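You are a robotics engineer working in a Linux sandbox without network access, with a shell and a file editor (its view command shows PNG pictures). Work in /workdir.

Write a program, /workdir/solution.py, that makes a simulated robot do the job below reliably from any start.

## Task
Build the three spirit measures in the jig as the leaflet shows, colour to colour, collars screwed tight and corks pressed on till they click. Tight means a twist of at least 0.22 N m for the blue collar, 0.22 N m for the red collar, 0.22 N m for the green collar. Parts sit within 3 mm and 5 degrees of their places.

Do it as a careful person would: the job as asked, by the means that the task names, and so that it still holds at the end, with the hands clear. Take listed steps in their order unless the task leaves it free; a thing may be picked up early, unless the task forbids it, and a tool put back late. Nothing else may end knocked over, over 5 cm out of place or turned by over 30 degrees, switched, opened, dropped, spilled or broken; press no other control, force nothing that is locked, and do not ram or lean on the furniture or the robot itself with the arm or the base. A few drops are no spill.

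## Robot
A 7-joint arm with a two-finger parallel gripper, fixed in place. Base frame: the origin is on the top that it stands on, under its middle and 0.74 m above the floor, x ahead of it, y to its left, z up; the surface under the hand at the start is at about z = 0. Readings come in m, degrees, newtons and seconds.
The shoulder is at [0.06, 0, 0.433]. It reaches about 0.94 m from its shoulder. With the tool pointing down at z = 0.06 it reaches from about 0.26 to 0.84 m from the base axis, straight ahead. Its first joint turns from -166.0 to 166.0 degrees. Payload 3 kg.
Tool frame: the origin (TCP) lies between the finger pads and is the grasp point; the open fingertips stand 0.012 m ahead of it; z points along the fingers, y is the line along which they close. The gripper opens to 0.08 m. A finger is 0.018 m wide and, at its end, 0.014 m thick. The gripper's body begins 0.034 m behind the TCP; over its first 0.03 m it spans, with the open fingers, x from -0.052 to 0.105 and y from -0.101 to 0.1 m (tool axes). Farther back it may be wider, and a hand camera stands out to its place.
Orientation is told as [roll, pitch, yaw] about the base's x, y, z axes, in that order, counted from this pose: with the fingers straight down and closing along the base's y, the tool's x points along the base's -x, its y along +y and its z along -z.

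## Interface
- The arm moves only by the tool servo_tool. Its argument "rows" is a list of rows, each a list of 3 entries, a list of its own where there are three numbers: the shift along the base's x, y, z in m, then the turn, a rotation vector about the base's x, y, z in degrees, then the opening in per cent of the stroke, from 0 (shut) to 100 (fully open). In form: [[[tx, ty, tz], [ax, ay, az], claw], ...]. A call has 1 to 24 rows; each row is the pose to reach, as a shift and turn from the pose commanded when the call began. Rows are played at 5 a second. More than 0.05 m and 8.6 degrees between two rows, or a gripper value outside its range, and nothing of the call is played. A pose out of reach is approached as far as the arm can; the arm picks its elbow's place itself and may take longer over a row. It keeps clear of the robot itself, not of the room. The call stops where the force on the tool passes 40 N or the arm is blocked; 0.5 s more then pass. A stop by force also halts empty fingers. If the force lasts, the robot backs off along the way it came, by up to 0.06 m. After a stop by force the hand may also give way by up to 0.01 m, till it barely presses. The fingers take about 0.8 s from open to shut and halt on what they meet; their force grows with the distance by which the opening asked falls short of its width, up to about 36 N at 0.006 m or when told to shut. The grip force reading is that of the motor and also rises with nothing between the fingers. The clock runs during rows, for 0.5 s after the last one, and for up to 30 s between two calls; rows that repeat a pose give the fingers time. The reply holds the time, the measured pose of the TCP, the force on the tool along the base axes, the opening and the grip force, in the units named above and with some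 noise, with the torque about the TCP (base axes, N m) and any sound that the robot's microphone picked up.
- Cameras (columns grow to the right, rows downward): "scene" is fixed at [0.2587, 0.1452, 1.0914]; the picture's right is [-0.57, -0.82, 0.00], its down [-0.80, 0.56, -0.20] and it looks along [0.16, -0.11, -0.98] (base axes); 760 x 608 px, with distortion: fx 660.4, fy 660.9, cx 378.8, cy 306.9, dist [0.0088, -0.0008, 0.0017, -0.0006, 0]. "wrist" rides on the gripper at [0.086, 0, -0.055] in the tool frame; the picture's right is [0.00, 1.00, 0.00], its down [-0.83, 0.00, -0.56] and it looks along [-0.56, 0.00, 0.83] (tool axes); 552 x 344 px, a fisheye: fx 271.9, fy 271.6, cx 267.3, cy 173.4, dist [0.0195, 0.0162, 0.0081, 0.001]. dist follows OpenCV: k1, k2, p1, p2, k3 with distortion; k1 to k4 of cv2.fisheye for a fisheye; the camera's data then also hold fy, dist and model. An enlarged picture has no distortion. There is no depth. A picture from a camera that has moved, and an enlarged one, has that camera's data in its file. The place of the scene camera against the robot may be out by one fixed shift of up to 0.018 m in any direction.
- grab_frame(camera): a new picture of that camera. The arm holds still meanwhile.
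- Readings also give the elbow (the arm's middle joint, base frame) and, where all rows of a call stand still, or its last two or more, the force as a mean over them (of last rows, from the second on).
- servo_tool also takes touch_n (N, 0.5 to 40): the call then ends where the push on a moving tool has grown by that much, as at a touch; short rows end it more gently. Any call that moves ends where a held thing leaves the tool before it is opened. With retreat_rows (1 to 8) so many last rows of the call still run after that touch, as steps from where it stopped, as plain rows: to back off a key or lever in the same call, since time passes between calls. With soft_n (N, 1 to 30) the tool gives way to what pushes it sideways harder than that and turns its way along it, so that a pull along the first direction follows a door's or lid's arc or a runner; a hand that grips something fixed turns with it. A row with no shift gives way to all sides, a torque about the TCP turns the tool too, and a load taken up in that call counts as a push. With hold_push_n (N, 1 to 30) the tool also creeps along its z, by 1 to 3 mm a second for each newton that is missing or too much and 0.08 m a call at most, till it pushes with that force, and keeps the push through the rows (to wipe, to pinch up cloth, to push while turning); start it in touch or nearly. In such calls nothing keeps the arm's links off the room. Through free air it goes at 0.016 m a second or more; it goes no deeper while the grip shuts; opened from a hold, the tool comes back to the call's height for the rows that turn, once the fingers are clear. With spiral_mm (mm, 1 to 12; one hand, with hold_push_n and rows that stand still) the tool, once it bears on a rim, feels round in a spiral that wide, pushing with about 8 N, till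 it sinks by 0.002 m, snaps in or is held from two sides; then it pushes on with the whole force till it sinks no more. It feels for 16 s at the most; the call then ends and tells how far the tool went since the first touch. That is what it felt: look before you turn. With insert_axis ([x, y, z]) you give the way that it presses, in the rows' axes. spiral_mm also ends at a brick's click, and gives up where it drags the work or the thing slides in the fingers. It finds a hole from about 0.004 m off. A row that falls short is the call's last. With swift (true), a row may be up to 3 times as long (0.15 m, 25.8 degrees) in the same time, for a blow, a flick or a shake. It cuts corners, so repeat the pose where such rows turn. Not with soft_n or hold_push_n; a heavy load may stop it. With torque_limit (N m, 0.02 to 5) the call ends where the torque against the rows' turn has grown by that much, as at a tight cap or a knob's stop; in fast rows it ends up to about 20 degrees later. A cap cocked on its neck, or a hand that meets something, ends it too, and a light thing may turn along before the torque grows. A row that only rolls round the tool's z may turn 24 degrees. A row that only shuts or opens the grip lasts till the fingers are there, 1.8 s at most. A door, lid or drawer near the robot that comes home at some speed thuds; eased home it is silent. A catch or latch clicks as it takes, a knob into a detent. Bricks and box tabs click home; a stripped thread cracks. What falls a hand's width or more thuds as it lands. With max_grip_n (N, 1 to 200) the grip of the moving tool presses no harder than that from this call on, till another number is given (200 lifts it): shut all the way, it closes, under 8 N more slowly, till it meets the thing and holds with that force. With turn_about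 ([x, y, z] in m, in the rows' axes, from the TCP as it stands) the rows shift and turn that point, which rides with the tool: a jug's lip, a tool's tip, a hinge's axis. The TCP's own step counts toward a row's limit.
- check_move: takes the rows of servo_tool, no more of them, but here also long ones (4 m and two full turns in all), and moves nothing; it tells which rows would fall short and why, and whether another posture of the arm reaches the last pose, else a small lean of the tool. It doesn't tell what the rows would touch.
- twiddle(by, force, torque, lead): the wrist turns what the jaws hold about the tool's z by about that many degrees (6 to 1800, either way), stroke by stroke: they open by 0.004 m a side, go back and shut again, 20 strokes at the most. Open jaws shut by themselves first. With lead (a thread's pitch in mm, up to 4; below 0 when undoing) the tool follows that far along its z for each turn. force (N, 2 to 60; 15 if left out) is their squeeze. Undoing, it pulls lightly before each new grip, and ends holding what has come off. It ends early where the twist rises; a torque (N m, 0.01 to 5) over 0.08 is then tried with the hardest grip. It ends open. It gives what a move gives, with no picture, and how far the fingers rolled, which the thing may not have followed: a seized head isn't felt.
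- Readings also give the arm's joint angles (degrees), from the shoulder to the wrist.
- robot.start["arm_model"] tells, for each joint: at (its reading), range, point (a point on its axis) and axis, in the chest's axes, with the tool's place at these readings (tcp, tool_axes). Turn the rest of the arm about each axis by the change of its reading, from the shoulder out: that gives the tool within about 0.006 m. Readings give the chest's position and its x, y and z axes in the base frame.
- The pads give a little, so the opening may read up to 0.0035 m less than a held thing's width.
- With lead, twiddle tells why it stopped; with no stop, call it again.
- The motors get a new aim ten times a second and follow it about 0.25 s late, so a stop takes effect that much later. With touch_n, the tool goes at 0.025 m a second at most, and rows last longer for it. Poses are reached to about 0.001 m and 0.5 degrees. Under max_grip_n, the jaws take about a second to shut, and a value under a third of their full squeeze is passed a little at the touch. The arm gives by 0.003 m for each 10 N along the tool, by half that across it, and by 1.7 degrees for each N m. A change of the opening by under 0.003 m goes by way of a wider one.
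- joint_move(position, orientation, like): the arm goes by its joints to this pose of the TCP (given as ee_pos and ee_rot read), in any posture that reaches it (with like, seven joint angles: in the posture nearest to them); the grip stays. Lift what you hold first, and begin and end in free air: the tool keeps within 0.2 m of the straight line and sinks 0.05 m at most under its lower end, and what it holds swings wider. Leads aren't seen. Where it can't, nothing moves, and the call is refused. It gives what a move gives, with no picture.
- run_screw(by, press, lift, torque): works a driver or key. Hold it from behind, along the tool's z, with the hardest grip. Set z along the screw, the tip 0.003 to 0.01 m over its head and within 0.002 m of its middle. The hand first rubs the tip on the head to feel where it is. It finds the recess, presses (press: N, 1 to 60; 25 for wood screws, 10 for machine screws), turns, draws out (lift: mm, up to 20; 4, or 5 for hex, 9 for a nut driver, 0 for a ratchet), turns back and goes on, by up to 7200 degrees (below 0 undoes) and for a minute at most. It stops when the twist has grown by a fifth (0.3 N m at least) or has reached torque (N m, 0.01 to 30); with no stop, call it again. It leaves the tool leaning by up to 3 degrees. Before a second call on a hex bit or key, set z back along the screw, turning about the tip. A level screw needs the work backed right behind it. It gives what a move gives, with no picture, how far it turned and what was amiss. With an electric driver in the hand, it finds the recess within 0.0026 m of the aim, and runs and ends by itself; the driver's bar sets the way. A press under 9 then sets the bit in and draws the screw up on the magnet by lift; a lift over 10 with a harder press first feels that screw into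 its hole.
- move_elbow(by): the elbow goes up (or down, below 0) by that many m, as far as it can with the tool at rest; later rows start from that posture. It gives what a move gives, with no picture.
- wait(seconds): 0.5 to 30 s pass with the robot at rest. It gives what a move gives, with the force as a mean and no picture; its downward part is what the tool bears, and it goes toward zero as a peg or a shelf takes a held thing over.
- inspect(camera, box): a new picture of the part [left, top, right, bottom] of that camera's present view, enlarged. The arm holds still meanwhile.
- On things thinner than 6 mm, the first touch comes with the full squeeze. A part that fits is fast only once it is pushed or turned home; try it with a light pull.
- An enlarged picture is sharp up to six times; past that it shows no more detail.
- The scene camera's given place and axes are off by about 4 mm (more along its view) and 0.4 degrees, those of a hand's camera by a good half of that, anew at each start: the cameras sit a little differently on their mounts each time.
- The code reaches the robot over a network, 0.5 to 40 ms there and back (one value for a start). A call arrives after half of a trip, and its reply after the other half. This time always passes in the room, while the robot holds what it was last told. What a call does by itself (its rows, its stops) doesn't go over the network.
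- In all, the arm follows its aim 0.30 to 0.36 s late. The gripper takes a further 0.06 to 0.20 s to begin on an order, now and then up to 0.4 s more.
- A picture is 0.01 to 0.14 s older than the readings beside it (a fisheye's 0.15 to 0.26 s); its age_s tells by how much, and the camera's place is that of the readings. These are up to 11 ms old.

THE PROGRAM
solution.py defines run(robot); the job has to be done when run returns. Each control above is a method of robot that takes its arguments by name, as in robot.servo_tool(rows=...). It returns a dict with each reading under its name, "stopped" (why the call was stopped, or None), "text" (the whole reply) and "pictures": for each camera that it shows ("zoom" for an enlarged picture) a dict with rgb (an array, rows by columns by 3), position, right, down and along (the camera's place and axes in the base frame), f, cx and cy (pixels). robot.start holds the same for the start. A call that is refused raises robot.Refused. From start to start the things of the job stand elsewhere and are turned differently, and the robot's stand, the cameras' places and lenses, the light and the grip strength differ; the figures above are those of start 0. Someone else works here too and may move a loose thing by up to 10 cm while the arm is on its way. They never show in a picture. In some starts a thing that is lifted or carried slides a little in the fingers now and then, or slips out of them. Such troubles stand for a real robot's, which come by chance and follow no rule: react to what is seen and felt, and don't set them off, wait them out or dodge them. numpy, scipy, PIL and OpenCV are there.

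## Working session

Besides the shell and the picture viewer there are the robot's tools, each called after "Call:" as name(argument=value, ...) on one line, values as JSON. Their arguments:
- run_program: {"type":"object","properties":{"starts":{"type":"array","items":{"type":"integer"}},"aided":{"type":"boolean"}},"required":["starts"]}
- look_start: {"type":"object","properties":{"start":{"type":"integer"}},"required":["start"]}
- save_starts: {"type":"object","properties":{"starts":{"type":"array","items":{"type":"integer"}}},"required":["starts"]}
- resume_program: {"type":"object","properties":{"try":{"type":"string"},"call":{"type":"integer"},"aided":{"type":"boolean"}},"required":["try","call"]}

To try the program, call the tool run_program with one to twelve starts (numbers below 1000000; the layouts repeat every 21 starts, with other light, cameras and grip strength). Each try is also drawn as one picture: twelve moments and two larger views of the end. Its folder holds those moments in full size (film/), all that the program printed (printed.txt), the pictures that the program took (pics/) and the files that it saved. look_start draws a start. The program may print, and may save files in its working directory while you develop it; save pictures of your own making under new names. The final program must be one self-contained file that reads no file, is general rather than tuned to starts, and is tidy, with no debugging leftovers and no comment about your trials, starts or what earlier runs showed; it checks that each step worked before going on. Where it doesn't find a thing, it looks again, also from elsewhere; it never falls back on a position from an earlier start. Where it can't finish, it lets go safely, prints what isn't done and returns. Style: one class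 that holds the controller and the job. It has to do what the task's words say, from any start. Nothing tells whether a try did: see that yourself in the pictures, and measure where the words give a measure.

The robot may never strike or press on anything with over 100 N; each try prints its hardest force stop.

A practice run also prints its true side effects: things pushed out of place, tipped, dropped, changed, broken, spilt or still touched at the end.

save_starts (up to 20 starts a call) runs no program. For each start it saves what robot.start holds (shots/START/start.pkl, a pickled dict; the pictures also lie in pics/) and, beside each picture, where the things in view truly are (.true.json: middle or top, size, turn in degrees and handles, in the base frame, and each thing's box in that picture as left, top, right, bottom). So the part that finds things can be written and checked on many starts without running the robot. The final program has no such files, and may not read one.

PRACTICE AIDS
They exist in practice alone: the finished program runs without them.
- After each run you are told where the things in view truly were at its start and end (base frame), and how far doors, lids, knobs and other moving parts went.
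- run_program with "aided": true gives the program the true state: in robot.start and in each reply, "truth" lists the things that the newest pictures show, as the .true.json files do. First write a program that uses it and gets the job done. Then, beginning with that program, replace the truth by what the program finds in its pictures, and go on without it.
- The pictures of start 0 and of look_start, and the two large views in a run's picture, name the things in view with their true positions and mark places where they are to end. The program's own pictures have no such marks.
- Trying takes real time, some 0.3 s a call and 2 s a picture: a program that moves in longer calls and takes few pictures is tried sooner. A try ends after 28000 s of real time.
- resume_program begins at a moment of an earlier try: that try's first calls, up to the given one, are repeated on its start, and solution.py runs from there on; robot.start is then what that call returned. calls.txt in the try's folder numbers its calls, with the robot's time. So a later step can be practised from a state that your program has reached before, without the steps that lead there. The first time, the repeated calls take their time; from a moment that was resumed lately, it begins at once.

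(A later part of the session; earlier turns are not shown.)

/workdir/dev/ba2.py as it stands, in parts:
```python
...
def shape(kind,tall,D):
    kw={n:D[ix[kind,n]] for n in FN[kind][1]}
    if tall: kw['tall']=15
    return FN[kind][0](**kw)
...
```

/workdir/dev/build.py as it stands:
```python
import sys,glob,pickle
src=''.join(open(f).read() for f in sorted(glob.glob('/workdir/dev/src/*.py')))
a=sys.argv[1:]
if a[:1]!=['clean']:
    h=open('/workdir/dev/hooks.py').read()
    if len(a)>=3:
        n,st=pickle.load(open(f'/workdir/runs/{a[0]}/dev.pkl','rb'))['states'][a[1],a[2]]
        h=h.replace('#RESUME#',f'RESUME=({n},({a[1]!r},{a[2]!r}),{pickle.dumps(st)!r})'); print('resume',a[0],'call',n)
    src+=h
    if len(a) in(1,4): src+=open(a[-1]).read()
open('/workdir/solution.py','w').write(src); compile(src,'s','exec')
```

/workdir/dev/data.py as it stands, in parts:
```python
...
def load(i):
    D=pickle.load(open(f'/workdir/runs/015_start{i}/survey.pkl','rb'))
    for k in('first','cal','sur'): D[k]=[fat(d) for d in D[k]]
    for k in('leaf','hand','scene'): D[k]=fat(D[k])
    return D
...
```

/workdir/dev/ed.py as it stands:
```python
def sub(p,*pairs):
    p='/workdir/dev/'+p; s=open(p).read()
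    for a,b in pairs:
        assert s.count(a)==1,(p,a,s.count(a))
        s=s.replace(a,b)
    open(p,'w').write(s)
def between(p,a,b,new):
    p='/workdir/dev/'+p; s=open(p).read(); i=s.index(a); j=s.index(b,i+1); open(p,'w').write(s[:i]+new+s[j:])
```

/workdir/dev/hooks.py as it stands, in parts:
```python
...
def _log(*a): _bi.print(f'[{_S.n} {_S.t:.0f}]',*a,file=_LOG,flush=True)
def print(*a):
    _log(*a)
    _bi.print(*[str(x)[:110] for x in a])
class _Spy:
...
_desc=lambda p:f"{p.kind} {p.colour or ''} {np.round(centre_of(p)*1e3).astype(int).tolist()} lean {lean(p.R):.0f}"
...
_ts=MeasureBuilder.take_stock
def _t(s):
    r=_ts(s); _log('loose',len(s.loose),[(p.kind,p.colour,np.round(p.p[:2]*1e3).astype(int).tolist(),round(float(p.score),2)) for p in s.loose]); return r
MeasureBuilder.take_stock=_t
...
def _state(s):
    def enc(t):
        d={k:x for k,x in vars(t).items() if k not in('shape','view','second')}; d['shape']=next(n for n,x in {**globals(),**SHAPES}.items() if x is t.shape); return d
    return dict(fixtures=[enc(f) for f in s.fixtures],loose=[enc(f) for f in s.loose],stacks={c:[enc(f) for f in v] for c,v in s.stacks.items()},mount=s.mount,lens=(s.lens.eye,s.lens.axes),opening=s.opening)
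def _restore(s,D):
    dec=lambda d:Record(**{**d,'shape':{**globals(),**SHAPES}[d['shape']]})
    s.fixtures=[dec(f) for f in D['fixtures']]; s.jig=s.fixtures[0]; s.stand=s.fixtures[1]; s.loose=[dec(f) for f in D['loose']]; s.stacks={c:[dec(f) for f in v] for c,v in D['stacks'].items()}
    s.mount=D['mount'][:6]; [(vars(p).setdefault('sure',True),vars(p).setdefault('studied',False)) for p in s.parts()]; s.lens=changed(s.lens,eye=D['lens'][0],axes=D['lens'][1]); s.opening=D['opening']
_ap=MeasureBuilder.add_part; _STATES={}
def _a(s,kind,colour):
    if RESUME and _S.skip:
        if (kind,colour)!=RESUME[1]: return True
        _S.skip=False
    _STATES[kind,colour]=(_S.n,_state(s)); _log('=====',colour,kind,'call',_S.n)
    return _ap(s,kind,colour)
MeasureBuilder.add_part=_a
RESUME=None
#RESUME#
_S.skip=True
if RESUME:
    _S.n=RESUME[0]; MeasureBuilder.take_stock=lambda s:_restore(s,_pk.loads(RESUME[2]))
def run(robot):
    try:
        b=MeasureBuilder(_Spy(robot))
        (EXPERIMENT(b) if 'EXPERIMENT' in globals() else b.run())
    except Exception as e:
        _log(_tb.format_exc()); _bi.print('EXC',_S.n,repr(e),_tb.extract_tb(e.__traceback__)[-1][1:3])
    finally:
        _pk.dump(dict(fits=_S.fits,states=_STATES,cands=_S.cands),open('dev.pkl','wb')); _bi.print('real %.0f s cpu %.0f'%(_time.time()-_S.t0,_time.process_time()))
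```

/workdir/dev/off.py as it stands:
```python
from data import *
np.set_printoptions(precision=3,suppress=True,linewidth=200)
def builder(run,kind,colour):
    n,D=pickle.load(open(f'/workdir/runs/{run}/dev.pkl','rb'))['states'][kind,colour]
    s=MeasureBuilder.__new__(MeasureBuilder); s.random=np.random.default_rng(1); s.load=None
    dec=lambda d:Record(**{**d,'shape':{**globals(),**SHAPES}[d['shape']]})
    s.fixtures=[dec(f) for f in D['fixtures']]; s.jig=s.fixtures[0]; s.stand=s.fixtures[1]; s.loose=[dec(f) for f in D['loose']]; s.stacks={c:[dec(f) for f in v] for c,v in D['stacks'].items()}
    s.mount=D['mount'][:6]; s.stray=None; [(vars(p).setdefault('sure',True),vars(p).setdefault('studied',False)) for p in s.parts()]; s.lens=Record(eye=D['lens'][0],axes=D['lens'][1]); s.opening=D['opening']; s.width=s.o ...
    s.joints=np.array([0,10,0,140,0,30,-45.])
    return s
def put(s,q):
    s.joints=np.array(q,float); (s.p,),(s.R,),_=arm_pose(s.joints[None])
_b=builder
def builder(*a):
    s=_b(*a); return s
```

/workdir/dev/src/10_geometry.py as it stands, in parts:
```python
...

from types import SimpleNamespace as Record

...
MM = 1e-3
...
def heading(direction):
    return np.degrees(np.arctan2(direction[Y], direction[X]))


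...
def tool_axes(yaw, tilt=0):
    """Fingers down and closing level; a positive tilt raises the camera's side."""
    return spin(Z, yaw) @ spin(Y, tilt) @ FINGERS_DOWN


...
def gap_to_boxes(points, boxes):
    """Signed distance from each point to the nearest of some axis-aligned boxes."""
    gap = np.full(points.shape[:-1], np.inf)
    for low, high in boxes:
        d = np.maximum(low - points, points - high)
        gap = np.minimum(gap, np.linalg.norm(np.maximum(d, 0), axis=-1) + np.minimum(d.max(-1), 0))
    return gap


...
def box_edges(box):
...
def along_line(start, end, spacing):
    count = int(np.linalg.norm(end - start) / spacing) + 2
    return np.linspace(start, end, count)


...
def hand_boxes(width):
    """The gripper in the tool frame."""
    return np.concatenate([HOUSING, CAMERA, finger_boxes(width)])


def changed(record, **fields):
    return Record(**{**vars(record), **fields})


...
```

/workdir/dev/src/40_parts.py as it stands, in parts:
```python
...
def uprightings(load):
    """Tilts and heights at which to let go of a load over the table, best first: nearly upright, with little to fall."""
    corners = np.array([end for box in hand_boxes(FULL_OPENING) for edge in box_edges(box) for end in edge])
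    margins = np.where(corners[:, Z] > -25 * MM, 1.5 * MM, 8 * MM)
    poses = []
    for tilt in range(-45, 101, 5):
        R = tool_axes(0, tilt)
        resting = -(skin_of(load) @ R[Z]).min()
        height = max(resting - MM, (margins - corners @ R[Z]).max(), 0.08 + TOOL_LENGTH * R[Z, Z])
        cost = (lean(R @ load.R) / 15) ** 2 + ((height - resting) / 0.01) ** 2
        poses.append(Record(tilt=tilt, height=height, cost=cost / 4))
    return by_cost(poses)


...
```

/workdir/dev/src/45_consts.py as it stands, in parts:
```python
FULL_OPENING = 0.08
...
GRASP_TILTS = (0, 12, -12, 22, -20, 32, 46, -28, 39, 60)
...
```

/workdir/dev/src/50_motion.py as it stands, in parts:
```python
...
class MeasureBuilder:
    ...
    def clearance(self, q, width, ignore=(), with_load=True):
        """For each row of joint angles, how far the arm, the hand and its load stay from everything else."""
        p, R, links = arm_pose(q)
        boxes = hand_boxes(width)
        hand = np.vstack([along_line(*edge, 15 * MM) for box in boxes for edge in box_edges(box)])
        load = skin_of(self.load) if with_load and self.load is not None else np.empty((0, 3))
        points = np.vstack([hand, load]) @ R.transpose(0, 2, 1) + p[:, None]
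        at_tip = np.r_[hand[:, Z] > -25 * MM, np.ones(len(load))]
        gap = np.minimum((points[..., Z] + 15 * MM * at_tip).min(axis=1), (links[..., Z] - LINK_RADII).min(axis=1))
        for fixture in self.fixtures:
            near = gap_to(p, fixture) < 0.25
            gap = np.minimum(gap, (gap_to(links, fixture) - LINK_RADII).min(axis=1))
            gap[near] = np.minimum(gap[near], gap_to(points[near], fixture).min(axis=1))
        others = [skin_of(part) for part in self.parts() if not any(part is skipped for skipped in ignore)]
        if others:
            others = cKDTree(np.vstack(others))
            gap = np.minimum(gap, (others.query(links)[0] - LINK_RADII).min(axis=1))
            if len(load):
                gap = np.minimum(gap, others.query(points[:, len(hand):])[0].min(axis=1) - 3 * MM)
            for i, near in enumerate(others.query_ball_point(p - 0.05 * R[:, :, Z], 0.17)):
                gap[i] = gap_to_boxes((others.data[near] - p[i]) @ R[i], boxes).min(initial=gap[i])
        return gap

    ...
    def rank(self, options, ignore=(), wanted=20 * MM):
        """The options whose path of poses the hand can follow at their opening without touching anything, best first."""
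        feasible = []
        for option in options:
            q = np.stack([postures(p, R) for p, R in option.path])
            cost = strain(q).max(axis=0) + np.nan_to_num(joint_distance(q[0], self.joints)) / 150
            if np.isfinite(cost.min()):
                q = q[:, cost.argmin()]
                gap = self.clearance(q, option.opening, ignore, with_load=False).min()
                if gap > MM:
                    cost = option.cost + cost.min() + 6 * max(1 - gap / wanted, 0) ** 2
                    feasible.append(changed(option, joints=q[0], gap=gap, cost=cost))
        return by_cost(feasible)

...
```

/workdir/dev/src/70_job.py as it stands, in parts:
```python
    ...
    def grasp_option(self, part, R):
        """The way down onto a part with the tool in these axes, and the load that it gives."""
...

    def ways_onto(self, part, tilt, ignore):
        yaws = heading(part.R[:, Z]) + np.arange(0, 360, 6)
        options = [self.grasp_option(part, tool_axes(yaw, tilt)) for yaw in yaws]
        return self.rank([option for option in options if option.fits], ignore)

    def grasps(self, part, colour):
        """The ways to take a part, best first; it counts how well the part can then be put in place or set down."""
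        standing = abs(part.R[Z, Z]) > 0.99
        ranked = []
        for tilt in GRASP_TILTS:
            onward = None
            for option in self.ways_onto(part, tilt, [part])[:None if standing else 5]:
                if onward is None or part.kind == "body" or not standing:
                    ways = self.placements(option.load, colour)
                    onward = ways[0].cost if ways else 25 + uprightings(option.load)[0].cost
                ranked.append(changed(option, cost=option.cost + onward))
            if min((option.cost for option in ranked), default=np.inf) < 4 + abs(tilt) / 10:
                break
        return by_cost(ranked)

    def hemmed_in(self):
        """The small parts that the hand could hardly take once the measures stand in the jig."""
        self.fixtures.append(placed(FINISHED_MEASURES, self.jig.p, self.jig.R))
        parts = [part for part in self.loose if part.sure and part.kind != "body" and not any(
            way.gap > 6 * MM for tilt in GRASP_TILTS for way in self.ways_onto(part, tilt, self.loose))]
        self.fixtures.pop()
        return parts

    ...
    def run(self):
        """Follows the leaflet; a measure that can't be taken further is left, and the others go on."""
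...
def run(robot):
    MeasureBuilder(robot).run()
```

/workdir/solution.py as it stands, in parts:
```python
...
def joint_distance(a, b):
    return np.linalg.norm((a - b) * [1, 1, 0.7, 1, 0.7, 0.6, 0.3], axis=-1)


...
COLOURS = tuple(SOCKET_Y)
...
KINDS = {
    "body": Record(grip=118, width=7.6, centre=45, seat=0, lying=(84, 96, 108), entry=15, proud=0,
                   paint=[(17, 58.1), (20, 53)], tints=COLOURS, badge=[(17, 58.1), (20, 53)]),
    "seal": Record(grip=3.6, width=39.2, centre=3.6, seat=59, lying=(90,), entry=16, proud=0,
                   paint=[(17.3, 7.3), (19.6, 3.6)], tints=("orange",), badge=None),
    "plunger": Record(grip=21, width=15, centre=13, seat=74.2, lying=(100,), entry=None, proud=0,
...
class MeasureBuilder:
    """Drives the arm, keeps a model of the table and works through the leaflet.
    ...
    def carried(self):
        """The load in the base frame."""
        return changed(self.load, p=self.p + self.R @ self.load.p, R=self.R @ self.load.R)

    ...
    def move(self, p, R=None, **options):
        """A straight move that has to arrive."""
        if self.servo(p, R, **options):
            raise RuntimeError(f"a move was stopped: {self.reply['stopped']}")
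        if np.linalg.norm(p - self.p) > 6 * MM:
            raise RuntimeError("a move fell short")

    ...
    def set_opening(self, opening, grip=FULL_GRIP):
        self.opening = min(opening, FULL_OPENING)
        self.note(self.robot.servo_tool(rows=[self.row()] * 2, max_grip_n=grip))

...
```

```bash
cd /workdir/dev && python - <<'E'
from ed import *
between('src/70_job.py','    def ways_onto(','    def grasps(','''    def grasp_options(self, part, tilt):
        yaws = heading(part.R[:, Z]) + np.arange(0, 360, 6)
        options = (self.grasp_option(part, tool_axes(yaw, tilt)) for yaw in yaws)
        return (option for option in options if option.fits)

''')
sub('src/70_job.py',('self.ways_onto(part, tilt, [part])[:','self.rank(self.grasp_options(part, tilt), [part])[:'),
('''way.gap > 6 * MM for tilt in GRASP_TILTS for way in self.ways_onto(part, tilt, self.loose))]''',
'''way.gap > 6 * MM for tilt in GRASP_TILTS for option in self.grasp_options(part, tilt)
            for way in self.rank([option], self.loose))]'''))
sub('src/50_motion.py',('6 * max(1 - gap / wanted, 0) ** 2','6 * max(1 - gap / wanted, 0) ** 2 + (4 * MM / gap) ** 2'))
E
cat > t16.py <<'E'
from off import *
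import cProfile,pstats
s=builder('022_start5','body','blue')
def f():
    t=time.process_time(); H=s.hemmed_in(); print(len(H),time.process_time()-t); s.grasps(H[0],None); s.grasps([p for p in s.loose if p.kind=='body'][0],'red')
cProfile.run('f()','/tmp/prof'); pstats.Stats('/tmp/prof').sort_stats('cumtime').print_stats(22)
E
python t16.py | cut -c1-130
```

```text
1 33.009025309
Mon Dec 21 20:58:46 2026    /tmp/prof

         13516859 function calls (13500975 primitive calls) in 64.701 seconds

   Ordered by: cumulative time
   List reduced from 172 to 22 due to restriction <22>

   ncalls  tottime  percall  cumtime  percall filename:lineno(function)
        1    0.000    0.000   64.701   64.701 {built-in method builtins.exec}
        1    0.000    0.000   64.701   64.701 <string>:1(<module>)
        1    0.001    0.001   64.701   64.701 /workdir/dev/t16.py:4(f)
      998    0.217    0.000   63.213    0.063 all:861(rank)
     1525    3.983    0.003   48.807    0.032 all:831(clearance)
28991/13107    0.069    0.000   34.366    0.003 {built-in method builtins.any}
        1    0.000    0.000   34.342   34.342 all:1184(hemmed_in)
       39    0.017    0.000   34.342    0.881 all:1187(<genexpr>)
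        2    0.002    0.001   30.358   15.179 all:1169(grasps)
   256200    2.314    0.000   21.190    0.000 all:116(along_line)
    25151    6.050    0.000   14.868    0.001 all:88(gap_to_boxes)
     6828    4.401    0.001   12.007    0.002 all:258(postures)
    20808    0.611    0.000   11.607    0.001 all:190(gap_to)
   587307    8.935    0.000    8.935    0.000 {method 'reduce' of 'numpy.ufunc' objects}
   278278    2.341    0.000    7.408    0.000 all:107(box_edges)
       64    0.002    0.000    4.854    0.076 all:1256(placements)
   132802    0.202    0.000    4.485    0.000 {method 'max' of 'numpy.ndarray' objects}
    15363    2.669    0.000    3.580    0.000 all:250(strain)
```

```bash
cd /workdir/dev && python - <<'E'
from ed import *
sub('src/10_geometry.py',('from types import','from functools import cache\nfrom types import'),
('def changed(record','''@cache
def hand_skin(width):
    return np.vstack([along_line(*edge, 15 * MM) for box in hand_boxes(width) for edge in box_edges(box)])


def changed(record'''),
('''    gap = np.full(points.shape[:-1], np.inf)
    for low, high in boxes:
        d = np.maximum(low - points, points - high)
        gap = np.minimum(gap, np.linalg.norm(np.maximum(d, 0), axis=-1) + np.minimum(d.max(-1), 0))
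    return gap''','''    gap = np.full(points.shape[:-1], np.inf)
    for low, high in boxes:
        d = np.array([np.maximum(low[i] - points[..., i], points[..., i] - high[i]) for i in (X, Y, Z)])
        gap = np.minimum(gap, np.linalg.norm(np.maximum(d, 0), axis=0) + np.minimum(d.max(axis=0), 0))
    return gap'''))
sub('src/50_motion.py',('''        boxes = hand_boxes(width)
        hand = np.vstack([along_line(*edge, 15 * MM) for box in boxes for edge in box_edges(box)])
''','''        boxes, hand = hand_boxes(width), hand_skin(round(width, 3))
'''))
sub('src/40_parts.py',('''    corners = np.array([end for box in hand_boxes(FULL_OPENING) for edge in box_edges(box) for end in edge])
    margins = np.where(corners[:, Z]''','''    hand = hand_skin(FULL_OPENING)
    margins = np.where(hand[:, Z]'''),('(margins - corners @ R[Z])','(margins - hand @ R[Z])'))
E
python t16.py | cut -c1-130 | head -20
```

```text
1 14.580269904
Mon Dec 21 20:59:29 2026    /tmp/prof

         3679694 function calls (3663810 primitive calls) in 30.468 seconds

   Ordered by: cumulative time
   List reduced from 174 to 22 due to restriction <22>

   ncalls  tottime  percall  cumtime  percall filename:lineno(function)
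        1    0.000    0.000   30.468   30.468 {built-in method builtins.exec}
        1    0.000    0.000   30.468   30.468 <string>:1(<module>)
        1    0.001    0.001   30.468   30.468 /workdir/dev/t16.py:4(f)
      998    0.215    0.000   28.831    0.029 all:866(rank)
        2    0.002    0.001   15.611    7.806 all:1174(grasps)
28991/13107    0.067    0.000   14.879    0.001 {built-in method builtins.any}
        1    0.000    0.000   14.856   14.856 all:1189(hemmed_in)
       39    0.017    0.000   14.855    0.381 all:1192(<genexpr>)
     1525    1.929    0.001   14.699    0.010 all:837(clearance)
    25151    7.491    0.000   11.982    0.000 all:89(gap_to_boxes)
     6828    4.299    0.001   11.710    0.002 all:264(postures)
```

```bash
cd /workdir/runs && grep -l -i "not in the fingers\|slip\|left the\|leaves" 0*/log.txt; for f in $(grep -l -i "not in the fingers\|slip\|left the\|leaves" 0*/log.txt); do echo == $f; grep -i -B4 -A3 "not in the fingers\|slip\|left the\|leaves" $f | cut -c1-200 | head -24; done
```

```text
020_start6/log.txt
020_start9/log.txt
022_start1/log.txt
022_start3/log.txt
022_start5/log.txt
== 020_start6/log.txt
[168 331]     way fetch 36 cost 4.8 gap 16 tilt 12 [ 67  36  -6 130 -18  22 -41]
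[171 333]     recognise seal None 0.92 [0.7 0.7 0. ]
[171 333]     fit019 sight_part seal p [313.7 407.9   0. ] d [-0.1  0.1  0. ] rot [0. 0. 0.] sup 0.64
[177 352] REFUSED joint_move it found no way there; nothing moved [49.3, 10.7, 3.1, 136.3, -77.2, 13.1, -63.0] [  42.    6.  -17.  155. -138.  -19. -104.]
[178 355] joint_move STOP the held thing left the tool thud [0.348, 0.3255, 0.2424] [0.1, 0.2, 0.4] 0.0
[178 355] red seal: the seal slipped out of the fingers
[180 355]     at [0.348 0.326 0.242] 0.0
[183 364]     way fetch 72 cost 4.5 gap 17 tilt 12 [ 80  33   7 136 -16  24   1]
[186 366]     recognise seal None 0.92 [ 1.7 -1.   0. ]
== 020_start9/log.txt
[92 172] ===== green body call 92
[94 178]     way fetch 36 cost 0.5 gap 59 tilt 0 [  55   34    1  106   -1   39 -104]
[97 180]     recognise body green 0.83 [-2.5  0.8  0. ]
[97 180]     fit011 sight_part body p [419.2 530.    0. ] d [0.1 0.1 0. ] rot [ 0.   0.  -0.6] sup 0.69
[103 194] green body: the body slipped out of the fingers
[105 194]     at [0.264 0.306 0.179] 0.0
[132 235] loose 16 [('seal', None, [456, 618], 0.94), ('seal', None, [93, 601], 0.93), ('seal', None, [220, 612], 0.93), ('collar', 'blue', [316, 19], 0.91), ('collar', 'red', [358, 159], 0.88), ('col
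[160 289] loose 16 [('seal', None, [456, 618], 0.92), ('seal', None, [91, 601], 0.91), ('seal', None, [220, 611], 0.91), ('collar', 'blue', [316, 19], 0.88), ('collar', 'red', [359, 160], 0.88), ('col
== 022_start1/log.txt
[293 627] ===== blue plunger call 293
[295 634]     way fetch 36 cost 1.3 gap 31 tilt 0 fall 0 [ 70  43   0 112   0  25  10]
[298 636]     recognise plunger None 0.85 [0.  0.4 0. ]
[298 636]     fit033 sight_part plunger p [264.3 567.1   0. ] d [0.1 0.1 0. ] rot [0. 0. 0.] sup 0.86
[302 645] blue plunger: the plunger is not in the fingers
[303 645]     at [0.264 0.567 0.087] 0.0
[314 663]     candidates 3 ['plunger'] 10 ['plunger  [214, 518, 13] lean 0 0.84', 'plunger  [245, 447, 32] lean 100 0.37', 'plunger  [287, 438, 18] lean 100 0.36', 'plunger  [242, 377, 32] lean 100 0.
[325 705]     fit034 study plunger p [214.3 517.9   0.3] d [ 0.7 -0.3  0.3] rot [ 0.2 -0.1  0. ] sup 0.70
== 022_start3/log.txt
[303 625]     way fetch 70 cost 4.6 gap 32 tilt 0 fall 0 [-57  24  17 154 114  -7  25]
[306 627]     recognise tube None 0.70 [-0.5  0.   0. ]
[306 627]     fit042 sight_part tube p [ 214.4 -224.7    0. ] d [-0.1 -0.1  0. ] rot [0. 0. 0.] sup 0.72
[313 642] joint_move STOP None thud [0.4538, -0.0366, 0.2876] [-0.6, 0.5, 0.7] 0.0
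[313 642] red tube: the tube is not in the fingers
[314 642]     at [ 0.454 -0.037  0.288] 0.0
[325 660]     candidates 3 ['tube'] 29 ['tube  [375, -16, 26] lean 90 0.33', 'tube  [423, 16, 26] lean 90 0.30', 'tube  [436, -116, 18] lean 90 0.30', 'tube  [486, 6, 26] lean 90 0.29'] lowest [0.21, 
[338 712]     fit043 study tube p [353.4 -41.5  22.1] d [-5.6 -9.7 -3.9] rot [-7.6  7.7  8.5] sup 0.20
== 022_start5/log.txt
[505 1316] ===== blue cork call 505
[509 1327]     way fetch 36 cost 2.0 gap 29 tilt 0 fall 0 [-37  29   3 148 -21   4 -14]
[512 1330]     recognise cork blue 0.82 [-0.4 -0.4  0. ]
[512 1330]     fit064 sight_part cork p [ 416.7 -206.2    0. ] d [-0.1 -0.2  0. ] rot [0. 0. 0.] sup 0.88
[515 1338] blue cork: the cork is not in the fingers
[516 1338]     at [ 0.417 -0.206  0.086] 0.0
[527 1354]     candidates 3 ['cork'] 14 ['cork blue [477, -206, 15] lean 0 0.83', 'cork blue [416, -304, 11] lean 98 0.08', 'cork red [335, -142, 11] lean 98 0.07', 'cork green [318, -163, 19] lean 98
[537 1401]     fit065 study cork p [ 477.  -205.5   -0.2] d [-0.1  0.5 -0.2] rot [-0.1 -0.   0. ] sup 0.93
```

```bash
cd /workdir/dev && python - <<'E'
from ed import *
sub('hooks.py',
("mount=s.mount,lens=","load=s.load and enc(s.load),stray=s.stray and enc(s.stray),mount=s.mount,lens="),
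("    s.mount=D['mount'][:6];","    s.load=D.get('load') and dec(D['load']); s.stray=D.get('stray') and dec(D['stray'])\n    s.mount=D['mount'][:6];"),
("    _bi.print(*[str(x)[:110] for x in a])","    if not INJECT or 'one' in a[0][:8] or 'built' in a[0]: _bi.print(*[str(x)[:200] for x in a])"),
("    return _ap(s,kind,colour)\n","""    _S.tries=0; _S.drop=None
    if INJECT and not _S.nodrop:
        g=np.random.default_rng([INJECT['seed'],_S.seed,list(KINDS).index(kind),COLOURS.index(colour)])
        if g.uniform()<INJECT.get(kind,INJECT['p']): _S.drop=g.uniform(*INJECT.get('u',(-0.1,1.25)))
    _S.nodrop=False; t=_S.t; u=_S.drop; r=_ap(s,kind,colour)
    if u is not None or _S.tries>1 or not r: _log('RESULT',colour,kind,'drop',u and round(u,2),'ok' if r else 'FAILED','attempts',_S.tries,'%.0fs'%(_S.t-t))
    _dump()
    if (kind,colour)==INJECT.get('last'): raise SystemError('end of experiment')
    return r
_ad=MeasureBuilder.advance
def _adv(s,kind,colour):
    _S.tries+=1; _STATES[kind,f'{colour}:{_S.tries}']=(_S.n,_state(s)); _log('  -- attempt',_S.tries,'call',_S.n); return _ad(s,kind,colour)
MeasureBuilder.advance=_adv
def _drop(s):
    _S.drop=None; _log('  DROP',_desc(s.carried())); s.robot.servo_tool(rows=[[[0,0,0],[0,0,0],min(100,(s.width+0.007)/0.0008)]]*4); s.set_opening(0)
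    _log('  did not drop',s.width)
_fo=MeasureBuilder.follow
def _f(s,chain):
    if s.load is not None and _S.drop is not None and _S.drop<1.12:
        L=np.r_[0,np.cumsum(joint_distance(chain[1:],chain[:-1]))]; x=np.clip(_S.drop,0,1)*L[-1]
        q=np.array([np.interp(x,L,chain[:,j]) for j in range(7)])
        if x>0: _fo(s,np.vstack([chain[L<x],q]))
        _drop(s); return False
    return _fo(s,chain)
MeasureBuilder.follow=_f
_lo=MeasureBuilder.lower
def _lw(s,way):
    if _S.drop is not None:
        (a,R),(b,_)=way.path[0],way.path[-1]; s.move(a+(b-a)*(_S.drop-1.12)/0.13*0.5,R); _drop(s)
    return _lo(s,way)
MeasureBuilder.lower=_lw
def _dump(): _pk.dump(dict(fits=_S.fits,states=_STATES,cands=_S.cands),open('dev.pkl','wb'))
"""),
("RESUME=None\n","RESUME=None; INJECT={}; _S.drop=None; _S.seed=0\n"),
("_S.skip=True\n","_S.skip=True; _S.nodrop=bool(RESUME) and ':' in RESUME[1][1]\n"),
("if (kind,colour)!=RESUME[1]: return True","if (kind,colour)!=(RESUME[1][0],RESUME[1][1].split(':')[0]): return True"),
("    r=_ts(s); _log(","    r=_ts(s); _S.seed=int(abs(s.loose[0].p[0])*1e3); _log("),
("        _pk.dump(dict(fits=_S.fits,states=_STATES,cands=_S.cands),open('dev.pkl','wb')); _bi","        _dump(); _bi"),
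)
sub('hooks.py',("    if INJECT and not _S.nodrop:","    if INJECT.get('seed') and not _S.nodrop:"))
open('build.py','w').write('''import sys,glob,pickle
src=''.join(open(f).read() for f in sorted(glob.glob('/workdir/dev/src/*.py')))
a=sys.argv[1:]; inj=[x for x in a if '=' in x]; a=[x for x in a if '=' not in x]
if a[:1]!=['clean']:
    h=open('/workdir/dev/hooks.py').read(); r=''
    if len(a)>=3:
        n,st=pickle.load(open(f'/workdir/runs/{a[0]}/dev.pkl','rb'))['states'][a[1],a[2]]
        r=f'RESUME=({n},({a[1]!r},{a[2]!r}),{pickle.dumps(st)!r})'; print('resume',a[0],'call',n)
    if inj: r+='\\nINJECT=dict('+','.join(inj)+')'
    src+=h.replace('#RESUME#',r)
    if len(a) in(1,4): src+=open(a[-1]).read()
open('/workdir/solution.py','w').write(src); compile(src,'s','exec')
''')
E
python build.py seed=1 p=0.4
```

```text
(no output)
```

Call:
run_program(starts=[5,6,8,4], aided=true)

```text
start 5: the simulator could not run this start; take another

start 6: the program ran to its end; ended at 3066 s after 1103 calls; force stops 0; side effects: none; picture: runs/025_start6/film.png
truly, at the start (base frame, m): blue valve body middle [0.269, 0.575, 0.075], turned -33.0 degrees; seal ring middle [0.407, 0.166, 0.004], turned 135.0 degrees; plunger middle [0.499, 0.598, 0.013], turned -117.0 degrees; sight tube middle [0.465, -0.119, 0.022], turned -24.0 degrees; red valve body middle [0.448, 0.474, 0.082], turned 66.0 degrees; seal ring middle [0.079, 0.425, 0.004], turned 164.0 degrees; plunger middle [0.151, 0.255, 0.013], turned -25.0 degrees; sight tube middle [0.319, -0.004, 0.022], turned -89.0 degrees; spacer ring middle [0.386, 0.061, 0.011], turned -51.0 degrees; green valve body middle [0.049, 0.334, 0.075], turned -111.0 degrees; seal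 ring middle [0.314, 0.408, 0.004], turned 18.0 degrees; plunger middle [0.204, 0.459, 0.013], turned 174.0 degrees; sight tube middle [0.344, -0.08, 0.022], turned -25.0 degrees; blue collar middle [0.242, -0.043, 0.007], turned -63.0 degrees; blue cork middle [0.373, 0.282, 0.015], turned -167.0 degrees; red collar middle [0.32, -0.184, 0.007], turned 175.0 degrees
truly, at the end (base frame, m): blue valve body middle [0.265, 0.295, 0.083], turned -91.0 degrees; seal ring middle [0.265, 0.295, 0.071], turned 108.0 degrees; plunger middle [0.499, 0.598, 0.013], turned -117.0 degrees; sight tube middle [0.465, -0.119, 0.022], turned -24.0 degrees; red valve body middle [0.094, 0.546, 0.082], turned 123.0 degrees; seal ring middle [0.079, 0.425, 0.004], turned 164.0 degrees; plunger middle [0.265, 0.295, 0.095], turned -38.0 degrees; sight tube middle [0.265, 0.295, 0.097], turned -144.0 degrees; spacer ring middle [0.377, 0.055, 0.011], turned -15.0 degrees; green valve body middle [0.265, 0.105, 0.083], turned 90.0 degrees; seal ring middle [0.265, 0.105, 0.071], turned -5.0 degrees; plunger middle [0.264, 0.105, 0.095], turned 5.0 degrees; sight tube middle [0.264, 0.105, 0.097], turned -101.0 degrees; blue collar middle [0.265, 0.295, 0.126], turned 56.0 degrees; blue cork middle [0.265, 0.295, 0.149], turned -125.0 degrees; red collar middle [0.32, -0.184, 0.007], turned 175.0 degrees
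Not done: red body, red seal, red plunger, red tube, red spacer, red collar, red cork
real 8263 s cpu 5453

start 8: the program ran to its end; ended at 2943 s after 1112 calls; force stops 0; side effects: none; picture: runs/025_start8/film.png
truly, at the start (base frame, m): blue valve body middle [0.227, 0.606, 0.075], turned 164.0 degrees; seal ring middle [0.349, 0.536, 0.004], turned 172.0 degrees; plunger middle [0.37, 0.417, 0.013], turned 129.0 degrees; sight tube middle [0.354, 0.222, 0.022], turned 90.0 degrees; red valve body middle [0.574, 0.598, 0.082], turned 131.0 degrees; seal ring middle [0.173, 0.741, 0.004], turned 10.0 degrees; plunger middle [0.141, 0.4, 0.013], turned -61.0 degrees; sight tube middle [0.156, 0.249, 0.022], turned -167.0 degrees; spacer ring middle [0.285, -0.189, 0.011], turned 27.0 degrees; green valve body middle [0.439, 0.78, 0.075], turned 96.0 degrees; seal ring middle [0.341, 0.614, 0.004], turned 150.0 degrees; plunger middle [0.351, 0.333, 0.013], turned 10.0 degrees; sight tube middle [0.556, 0.048, 0.022], turned -128.0 degrees; blue collar middle [0.333, 0.035, 0.007], turned 7.0 degrees; blue cork middle [0.398, 0.003, 0.015], turned -134.0 degrees; red collar middle [0.465, 0.134, 0.007], turned -14.0 degrees
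truly, at the end (base frame, m): blue valve body middle [0.265, 0.395, 0.083], turned 91.0 degrees; seal ring middle [0.265, 0.394, 0.071], turned -124.0 degrees; plunger middle [0.266, 0.3, 0.095], turned -175.0 degrees; sight tube middle [0.265, 0.3, 0.097], turned 91.0 degrees; red valve body middle [0.265, 0.3, 0.09], turned 90.0 degrees; seal ring middle [0.266, 0.205, 0.071], turned 48.0 degrees; plunger middle [0.266, 0.204, 0.095], turned 38.0 degrees; sight tube middle [0.264, 0.395, 0.097], turned -112.0 degrees; spacer ring middle [0.265, 0.3, 0.123], turned -118.0 degrees; green valve body middle [0.266, 0.205, 0.083], turned -89.0 degrees; seal ring middle [0.265, 0.301, 0.071], turned 10.0 degrees; plunger middle [0.264, 0.395, 0.095], turned 52.0 degrees; sight tube middle [0.266, 0.204, 0.097], turned -5.0 degrees; blue collar middle [0.265, 0.395, 0.126], turned -175.0 degrees; blue cork middle [0.265, 0.395, 0.149], turned -25.0 degrees; red collar middle [0.265, 0.3, 0.141], turned -17.0 degrees
The three measures are built.
real 4133 s cpu 1276

start 4: the program ran to its end; ended at 3199 s after 1173 calls; force stops 0; side effects: none; picture: runs/025_start4/film.png
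truly, at the start (base frame, m): blue valve body middle [0.008, 0.419, 0.075], turned -177.0 degrees; seal ring middle [0.074, 0.298, 0.004], turned 101.0 degrees; plunger middle [0.375, 0.155, 0.013], turned 180.0 degrees; sight tube middle [0.485, 0.16, 0.022], turned -57.0 degrees; red valve body middle [0.16, 0.601, 0.082], turned 55.0 degrees; plunger middle [0.135, 0.435, 0.013], turned -4.0 degrees; sight tube middle [0.402, 0.247, 0.022], turned 109.0 degrees; spacer ring middle [0.251, -0.042, 0.011], turned 67.0 degrees; green valve body middle [-0.143, 0.304, 0.075], turned 39.0 degrees; seal ring middle [0.308, 0.312, 0.004], turned -150.0 degrees; plunger middle [-0.001, 0.522, 0.013], turned 129.0 degrees; sight tube middle [0.559, 0.004, 0.022], turned -127.0 degrees; blue collar middle [0.336, -0.104, 0.007], turned 42.0 degrees; blue cork middle [0.642, 0.072, 0.015], turned 68.0 degrees; red collar middle [0.597, -0.064, 0.007], turned 112.0 degrees; red cork middle [0.687, 0.008, 0.015], turned 53.0 degrees
truly, at the end (base frame, m): blue valve body middle [0.191, 0.184, 0.083], turned -46.0 degrees; seal ring middle [0.257, 0.116, 0.071], turned 101.0 degrees; plunger middle [0.192, 0.185, 0.095], turned 126.0 degrees; sight tube middle [0.257, 0.117, 0.097], turned -6.0 degrees; red valve body middle [0.258, 0.116, 0.09], turned 136.0 degrees; seal ring middle [0.326, 0.051, 0.071], turned 71.0 degrees; plunger middle [0.258, 0.117, 0.095], turned -138.0 degrees; sight tube middle [0.192, 0.185, 0.097], turned -130.0 degrees; spacer ring middle [0.258, 0.117, 0.123], turned -99.0 degrees; green valve body middle [0.326, 0.05, 0.083], turned -44.0 degrees; seal ring middle [0.192, 0.184, 0.071], turned 10.0 degrees; plunger middle [0.326,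 0.05, 0.095], turned 165.0 degrees; sight tube middle [0.326, 0.05, 0.097], turned 86.0 degrees; blue collar middle [0.191, 0.184, 0.126], turned -64.0 degrees; blue cork middle [0.191, 0.184, 0.149], turned 28.0 degrees; red collar middle [0.302, 0.489, 0.009], turned -87.0 degrees
Not done: red collar, red cork
real 4774 s cpu 1917
```

```bash
cd /workdir/runs; ls 025_start5 2>/dev/null | head -3; for i in 4 6 8; do echo "== $i"; grep "RESULT\|making room\|EXC" 025_start$i/log.txt; done; du -sh 025*; free -m
```

```text
dev.pkl
fit001.jpg
fit002.jpg
== 4
[167 421] RESULT red body drop None ok attempts 5 264s
[225 585] RESULT green body drop None ok attempts 3 164s
[383 940] RESULT red plunger drop 0.77 ok attempts 3 151s
[455 1116] RESULT blue tube drop None ok attempts 3 133s
[575 1441] RESULT green tube drop 0.15 ok attempts 4 271s
[665 1714] RESULT red spacer drop None ok attempts 4 273s
[909 2481] RESULT red collar drop 0.88 FAILED attempts 10 454s
[974 2701] RESULT green collar drop 1.04 ok attempts 2 212s
[1134 3155] RESULT blue cork drop 0.94 ok attempts 7 454s
== 6
[62 148] making room: the plunger is not in the fingers
[124 302] RESULT blue body drop 0.31 ok attempts 1 210s
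[357 1092] RESULT red body drop 0.67 FAILED attempts 10 790s
[498 1502] RESULT green body drop 0.88 ok attempts 3 381s
[603 1738] RESULT green seal drop 0.79 ok attempts 3 173s
[662 1894] RESULT blue plunger drop None ok attempts 2 156s
[987 2793] RESULT blue collar drop 0.45 ok attempts 7 761s
== 8
[59 142] making room: the tube is not in the fingers
[103 254] RESULT blue body drop 0.76 ok attempts 1 165s
[303 732] RESULT red seal drop 0.8 ok attempts 4 334s
[412 975] RESULT red plunger drop 0.71 ok attempts 3 140s
[704 1834] RESULT red tube drop 1.21 ok attempts 6 784s
[761 1965] RESULT green tube drop 0.51 ok attempts 3 131s
[981 2638] RESULT blue cork drop 0.9 ok attempts 3 66s
[1108 2940] RESULT green cork drop 0.93 ok attempts 4 268s
70M	025_start4
14M	025_start5
68M	025_start6
75M	025_start8
               total        used        free      shared  buff/cache   available
Mem:            3987         245        3840          13          50        3741
Swap:              0           0           0
```

```bash
cd /workdir/runs && awk '/===== red body/,/===== green body/' 025_start6/log.txt | cut -c1-210 | head -70
```

```text
[124 302] ===== red body call 124
[124 302]   -- attempt 1 call 124
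[126 315]     way fetch 60 cost 2.4 gap 91 tilt 0 fall 0 [  48   29    3  113   -2   38 -152]
[129 317]     recognise body red 0.81 [-0.9 -0.9  0. ]
[129 317]     fit009 sight_part body p [447.9 473.5   0. ] d [0.6 0.3 0. ] rot [0.  0.  0.4] sup 0.81
[135 328] red body: the body is not in the fingers
[136 328]     at [0.446 0.474 0.209] 0.0
[138 330]   -- attempt 2 call 138
[147 344]     candidates 3 ['body'] 6 ['body red [445, 473, 45] lean 0 0.80', 'body blue [306, 351, 53] lean 0 0.10', 'body blue [321, 320, 35] lean 108 0.07', 'body red [331, 404, 21] lean 96 0.01'] lowest [] 
[162 396]     fit010 study body p [445.5 472.8   0.9] d [ 0.3 -0.1  0.9] rot [-0.  -0.1 -1. ] sup 0.84
[162 396]     search_pose study 3 body red [445, 473, 46] lean 0 sup 0.84 19s
[162 396]       truth red valve body [0.445, 0.473, 0.082] yaw 73.0 tilt 0
[162 396]   -- attempt 3 call 162
[164 421]     way fetch 60 cost 2.2 gap 87 tilt 0 fall 0 [ 53  28  -2 114   2  37  10]
[170 445] REFUSED joint_move it found no way there; nothing moved [32.7, 21.3, 18.2, 126.1, 57.5, 13.4, -53.5] [  13.   15.   38.  138.  116.  -11. -119.]
[172 448]   DROP body red [444, 332, 148] lean 26
[173 450] servo_tool STOP None thud [0.4168, 0.3019, 0.2335] [0.6, -0.1, 0.7] 0.0141
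[174 451] red body: the body is not in the fingers
[175 451]     at [0.417 0.302 0.234] 0.0
[176 452]   -- attempt 4 call 176
[184 467] like [ 56.   2. -15. 131.  14.  56.  46.] [43.5, 1.4, -2.6, 131.2, 13.6, 56.2, 46.6]
[186 468]     candidates 3 ['body'] 14 ['body red [450, 183, 20] lean 84 0.61', 'body red [449, 183, 20] lean 84 0.53', 'body blue [256, 299, 43] lean 108 0.26', 'body red [246, 229, 29] lean 96 0.25'] lowest [
[196 514]     fit011 study body p [449.8 227.4  14.8] d [-0.3  0.  -0.1] rot [   2.5 -170.5   16.8] sup 0.75
[196 514]     search_pose study 3 body red [451, 183, 19] lean 85 sup 0.75 22s
[196 514]       truth red valve body [0.452, 0.146, 0.023] yaw 158.0 tilt 84
[196 514]   -- attempt 5 call 196
[197 546]     way fetch 45 cost 40.4 gap 3 tilt 12 fall 0 [ 40  29 -23 150 -19   3 -71]
[202 554]     no way deliver 0
[207 568]     way set_down 126 cost 1.2 gap 43 tilt 95 fall 0 [ 56  56   9  94  64 103  31]
[208 571]   let go body red [100, 560, 55] lean 18 force [-0.1, 1.1, 0.1] w 0.0068
[222 591]     candidates 3 ['body'] 4 ['body red [112, 561, 45] lean 0 0.80', 'body blue [310, 429, 21] lean 96 0.11', 'body red [71, 443, 35] lean 108 -0.01', 'body blue [205, 448, 21] lean 96 -0.08'] lowest [
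[236 646]     fit012 study body p [110.  560.6   1.1] d [-1.7 -0.1  1.1] rot [ 0.2 -0.1  1.7] sup 0.84
[236 646]     search_pose study 3 body red [110, 561, 46] lean 0 sup 0.84 28s
[236 646]       truth red valve body [0.11, 0.561, 0.082] yaw 12.0 tilt 0
[236 646]   -- attempt 6 call 236
[238 679]     way fetch 58 cost 2.1 gap 107 tilt 0 fall 0 [ 87  22  -2 125   2  33  34]
[248 720]     way deliver 2 cost 2.1 gap 55 tilt 0 fall 0 [  83   17  -46  147 -150  -25 -119]
[250 722]     fit013 measure_load body p [  2.4   0.  141. ] d [3.2 0.  0.9] rot [-0.   2.3  1.2] sup 0.43
[250 722]     fit014 measure_load body p [-14.2   0.2 146. ] d [-13.4   0.2   5.9] rot [  30.9   -2.5 -168.2] sup 0.42
[250 722]     search_pose measure_load 1 body red [2, 0, 104] lean 159 sup 0.42 5s
[251 728] servo_tool STOP stopped in row 1: touch None [0.2649, 0.2007, 0.1954] [0.1, -0.7, -1.2] 0.0065
[252 729] red body: the body caught on its way down
[253 729]     at [0.264 0.201 0.195] 0.0065
[254 730]   -- attempt 7 call 254
[255 732]     way deliver 2 cost 1.5 gap 51 tilt 2 fall 0 [  92   19  -54  147 -149  -25 -119]
[257 733]     fit015 measure_load body p [  4.6  -0.  141.3] d [ 2.2 -0.1  0.3] rot [-0.1  2.2 -1.4] sup 0.33
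[257 733]     fit016 measure_load body p [  6.8  -0.9 150. ] d [ 4.4 -0.9  9. ] rot [   2.5    1.6 -167.1] sup 0.53
[257 733]     search_pose measure_load 1 body red [10, 0, 105] lean 176 sup 0.53 4s
[258 739]     way deliver 2 cost 1.3 gap 64 tilt 4 fall 0 [  71   13  -41  148 -149  -25 -140]
[260 740]     fit017 measure_load body p [  9.2  -1.2 150.8] d [ 2.4 -0.3  0.8] rot [-1.2  2.6 -2.7] sup 0.48
[260 740]     fit018 measure_load body p [  7.   -1.3 156.8] d [ 0.2 -0.4  6.8] rot [  11.5    6.4 -177.7] sup 0.50
[260 740]     search_pose measure_load 1 body red [10, 1, 112] lean 176 sup 0.50 5s
[261 772] REFUSED joint_move it found no way there; nothing moved [42.8, -3.9, -24.7, 163.3, -142.2, -7.1, -113.4] [  61.    9.   -9.  145.  -73.   13. -104.]
[264 778]     way set_down 216 cost 0.8 gap 107 tilt 5 fall 0 [ 85  21   1 125 -10  34 -86]
[265 781] servo_tool STOP stopped in row 2: touch None [0.1055, 0.5599, 0.1748] [-0.1, -0.4, -0.4] 0.0065
[265 781]   let go body red [124, 559, 64] lean 2 force [-0.1, -0.4, -0.4] w 0.0065
[278 798]     candidates 3 ['body'] 4 ['body red [121, 562, 45] lean 0 0.77', 'body red [123, 564, 45] lean 0 0.63', 'body red [99, 437, 35] lean 108 0.01', 'body blue [171, 487, 21] lean 96 -0.10'] lowest [] u
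[290 844]     fit019 study body p [118.8 561.6   1.1] d [-1.9 -0.5  1.1] rot [0.1 0.  1.6] sup 0.86
[290 844]     search_pose study 3 body red [119, 561, 46] lean 0 sup 0.86 26s
[290 844]       truth red valve body [0.119, 0.561, 0.082] yaw 136.0 tilt 0
[290 844]   -- attempt 8 call 290
[292 877]     way fetch 58 cost 2.5 gap 124 tilt 0 fall 0 [  80   23    4  124   -3   33 -149]
[298 887]     no way deliver 2
[299 918]     way set_down 216 cost 0.0 gap 122 tilt 0 fall 0 [  80   24    5  125   -4   32 -152]
[300 921] servo_tool STOP stopped in row 4: touch None [0.1051, 0.5587, 0.1409] [-1.1, 0.4, -0.1] 0.007
[300 921]   let go body red [105, 559, 46] lean 1 force [-1.1, 0.4, -0.1] w 0.007
[313 940]     candidates 3 ['body'] 6 ['body red [106, 560, 45] lean 0 0.77', 'body red [111, 564, 45] lean 0 0.47', 'body green [16, 306, 20] lean 84 0.27', 'body red [99, 441, 35] lean 108 0.03'] lowest [] un
[327 989]     fit020 study body p [105.4 558.9   0.9] d [-1.  -1.   0.9] rot [0.  0.  1.6] sup 0.86
[327 989]     search_pose study 3 body red [105, 559, 46] lean 0 sup 0.86 23s
[327 989]       truth red valve body [0.105, 0.559, 0.082] yaw 139.0 tilt 0
```

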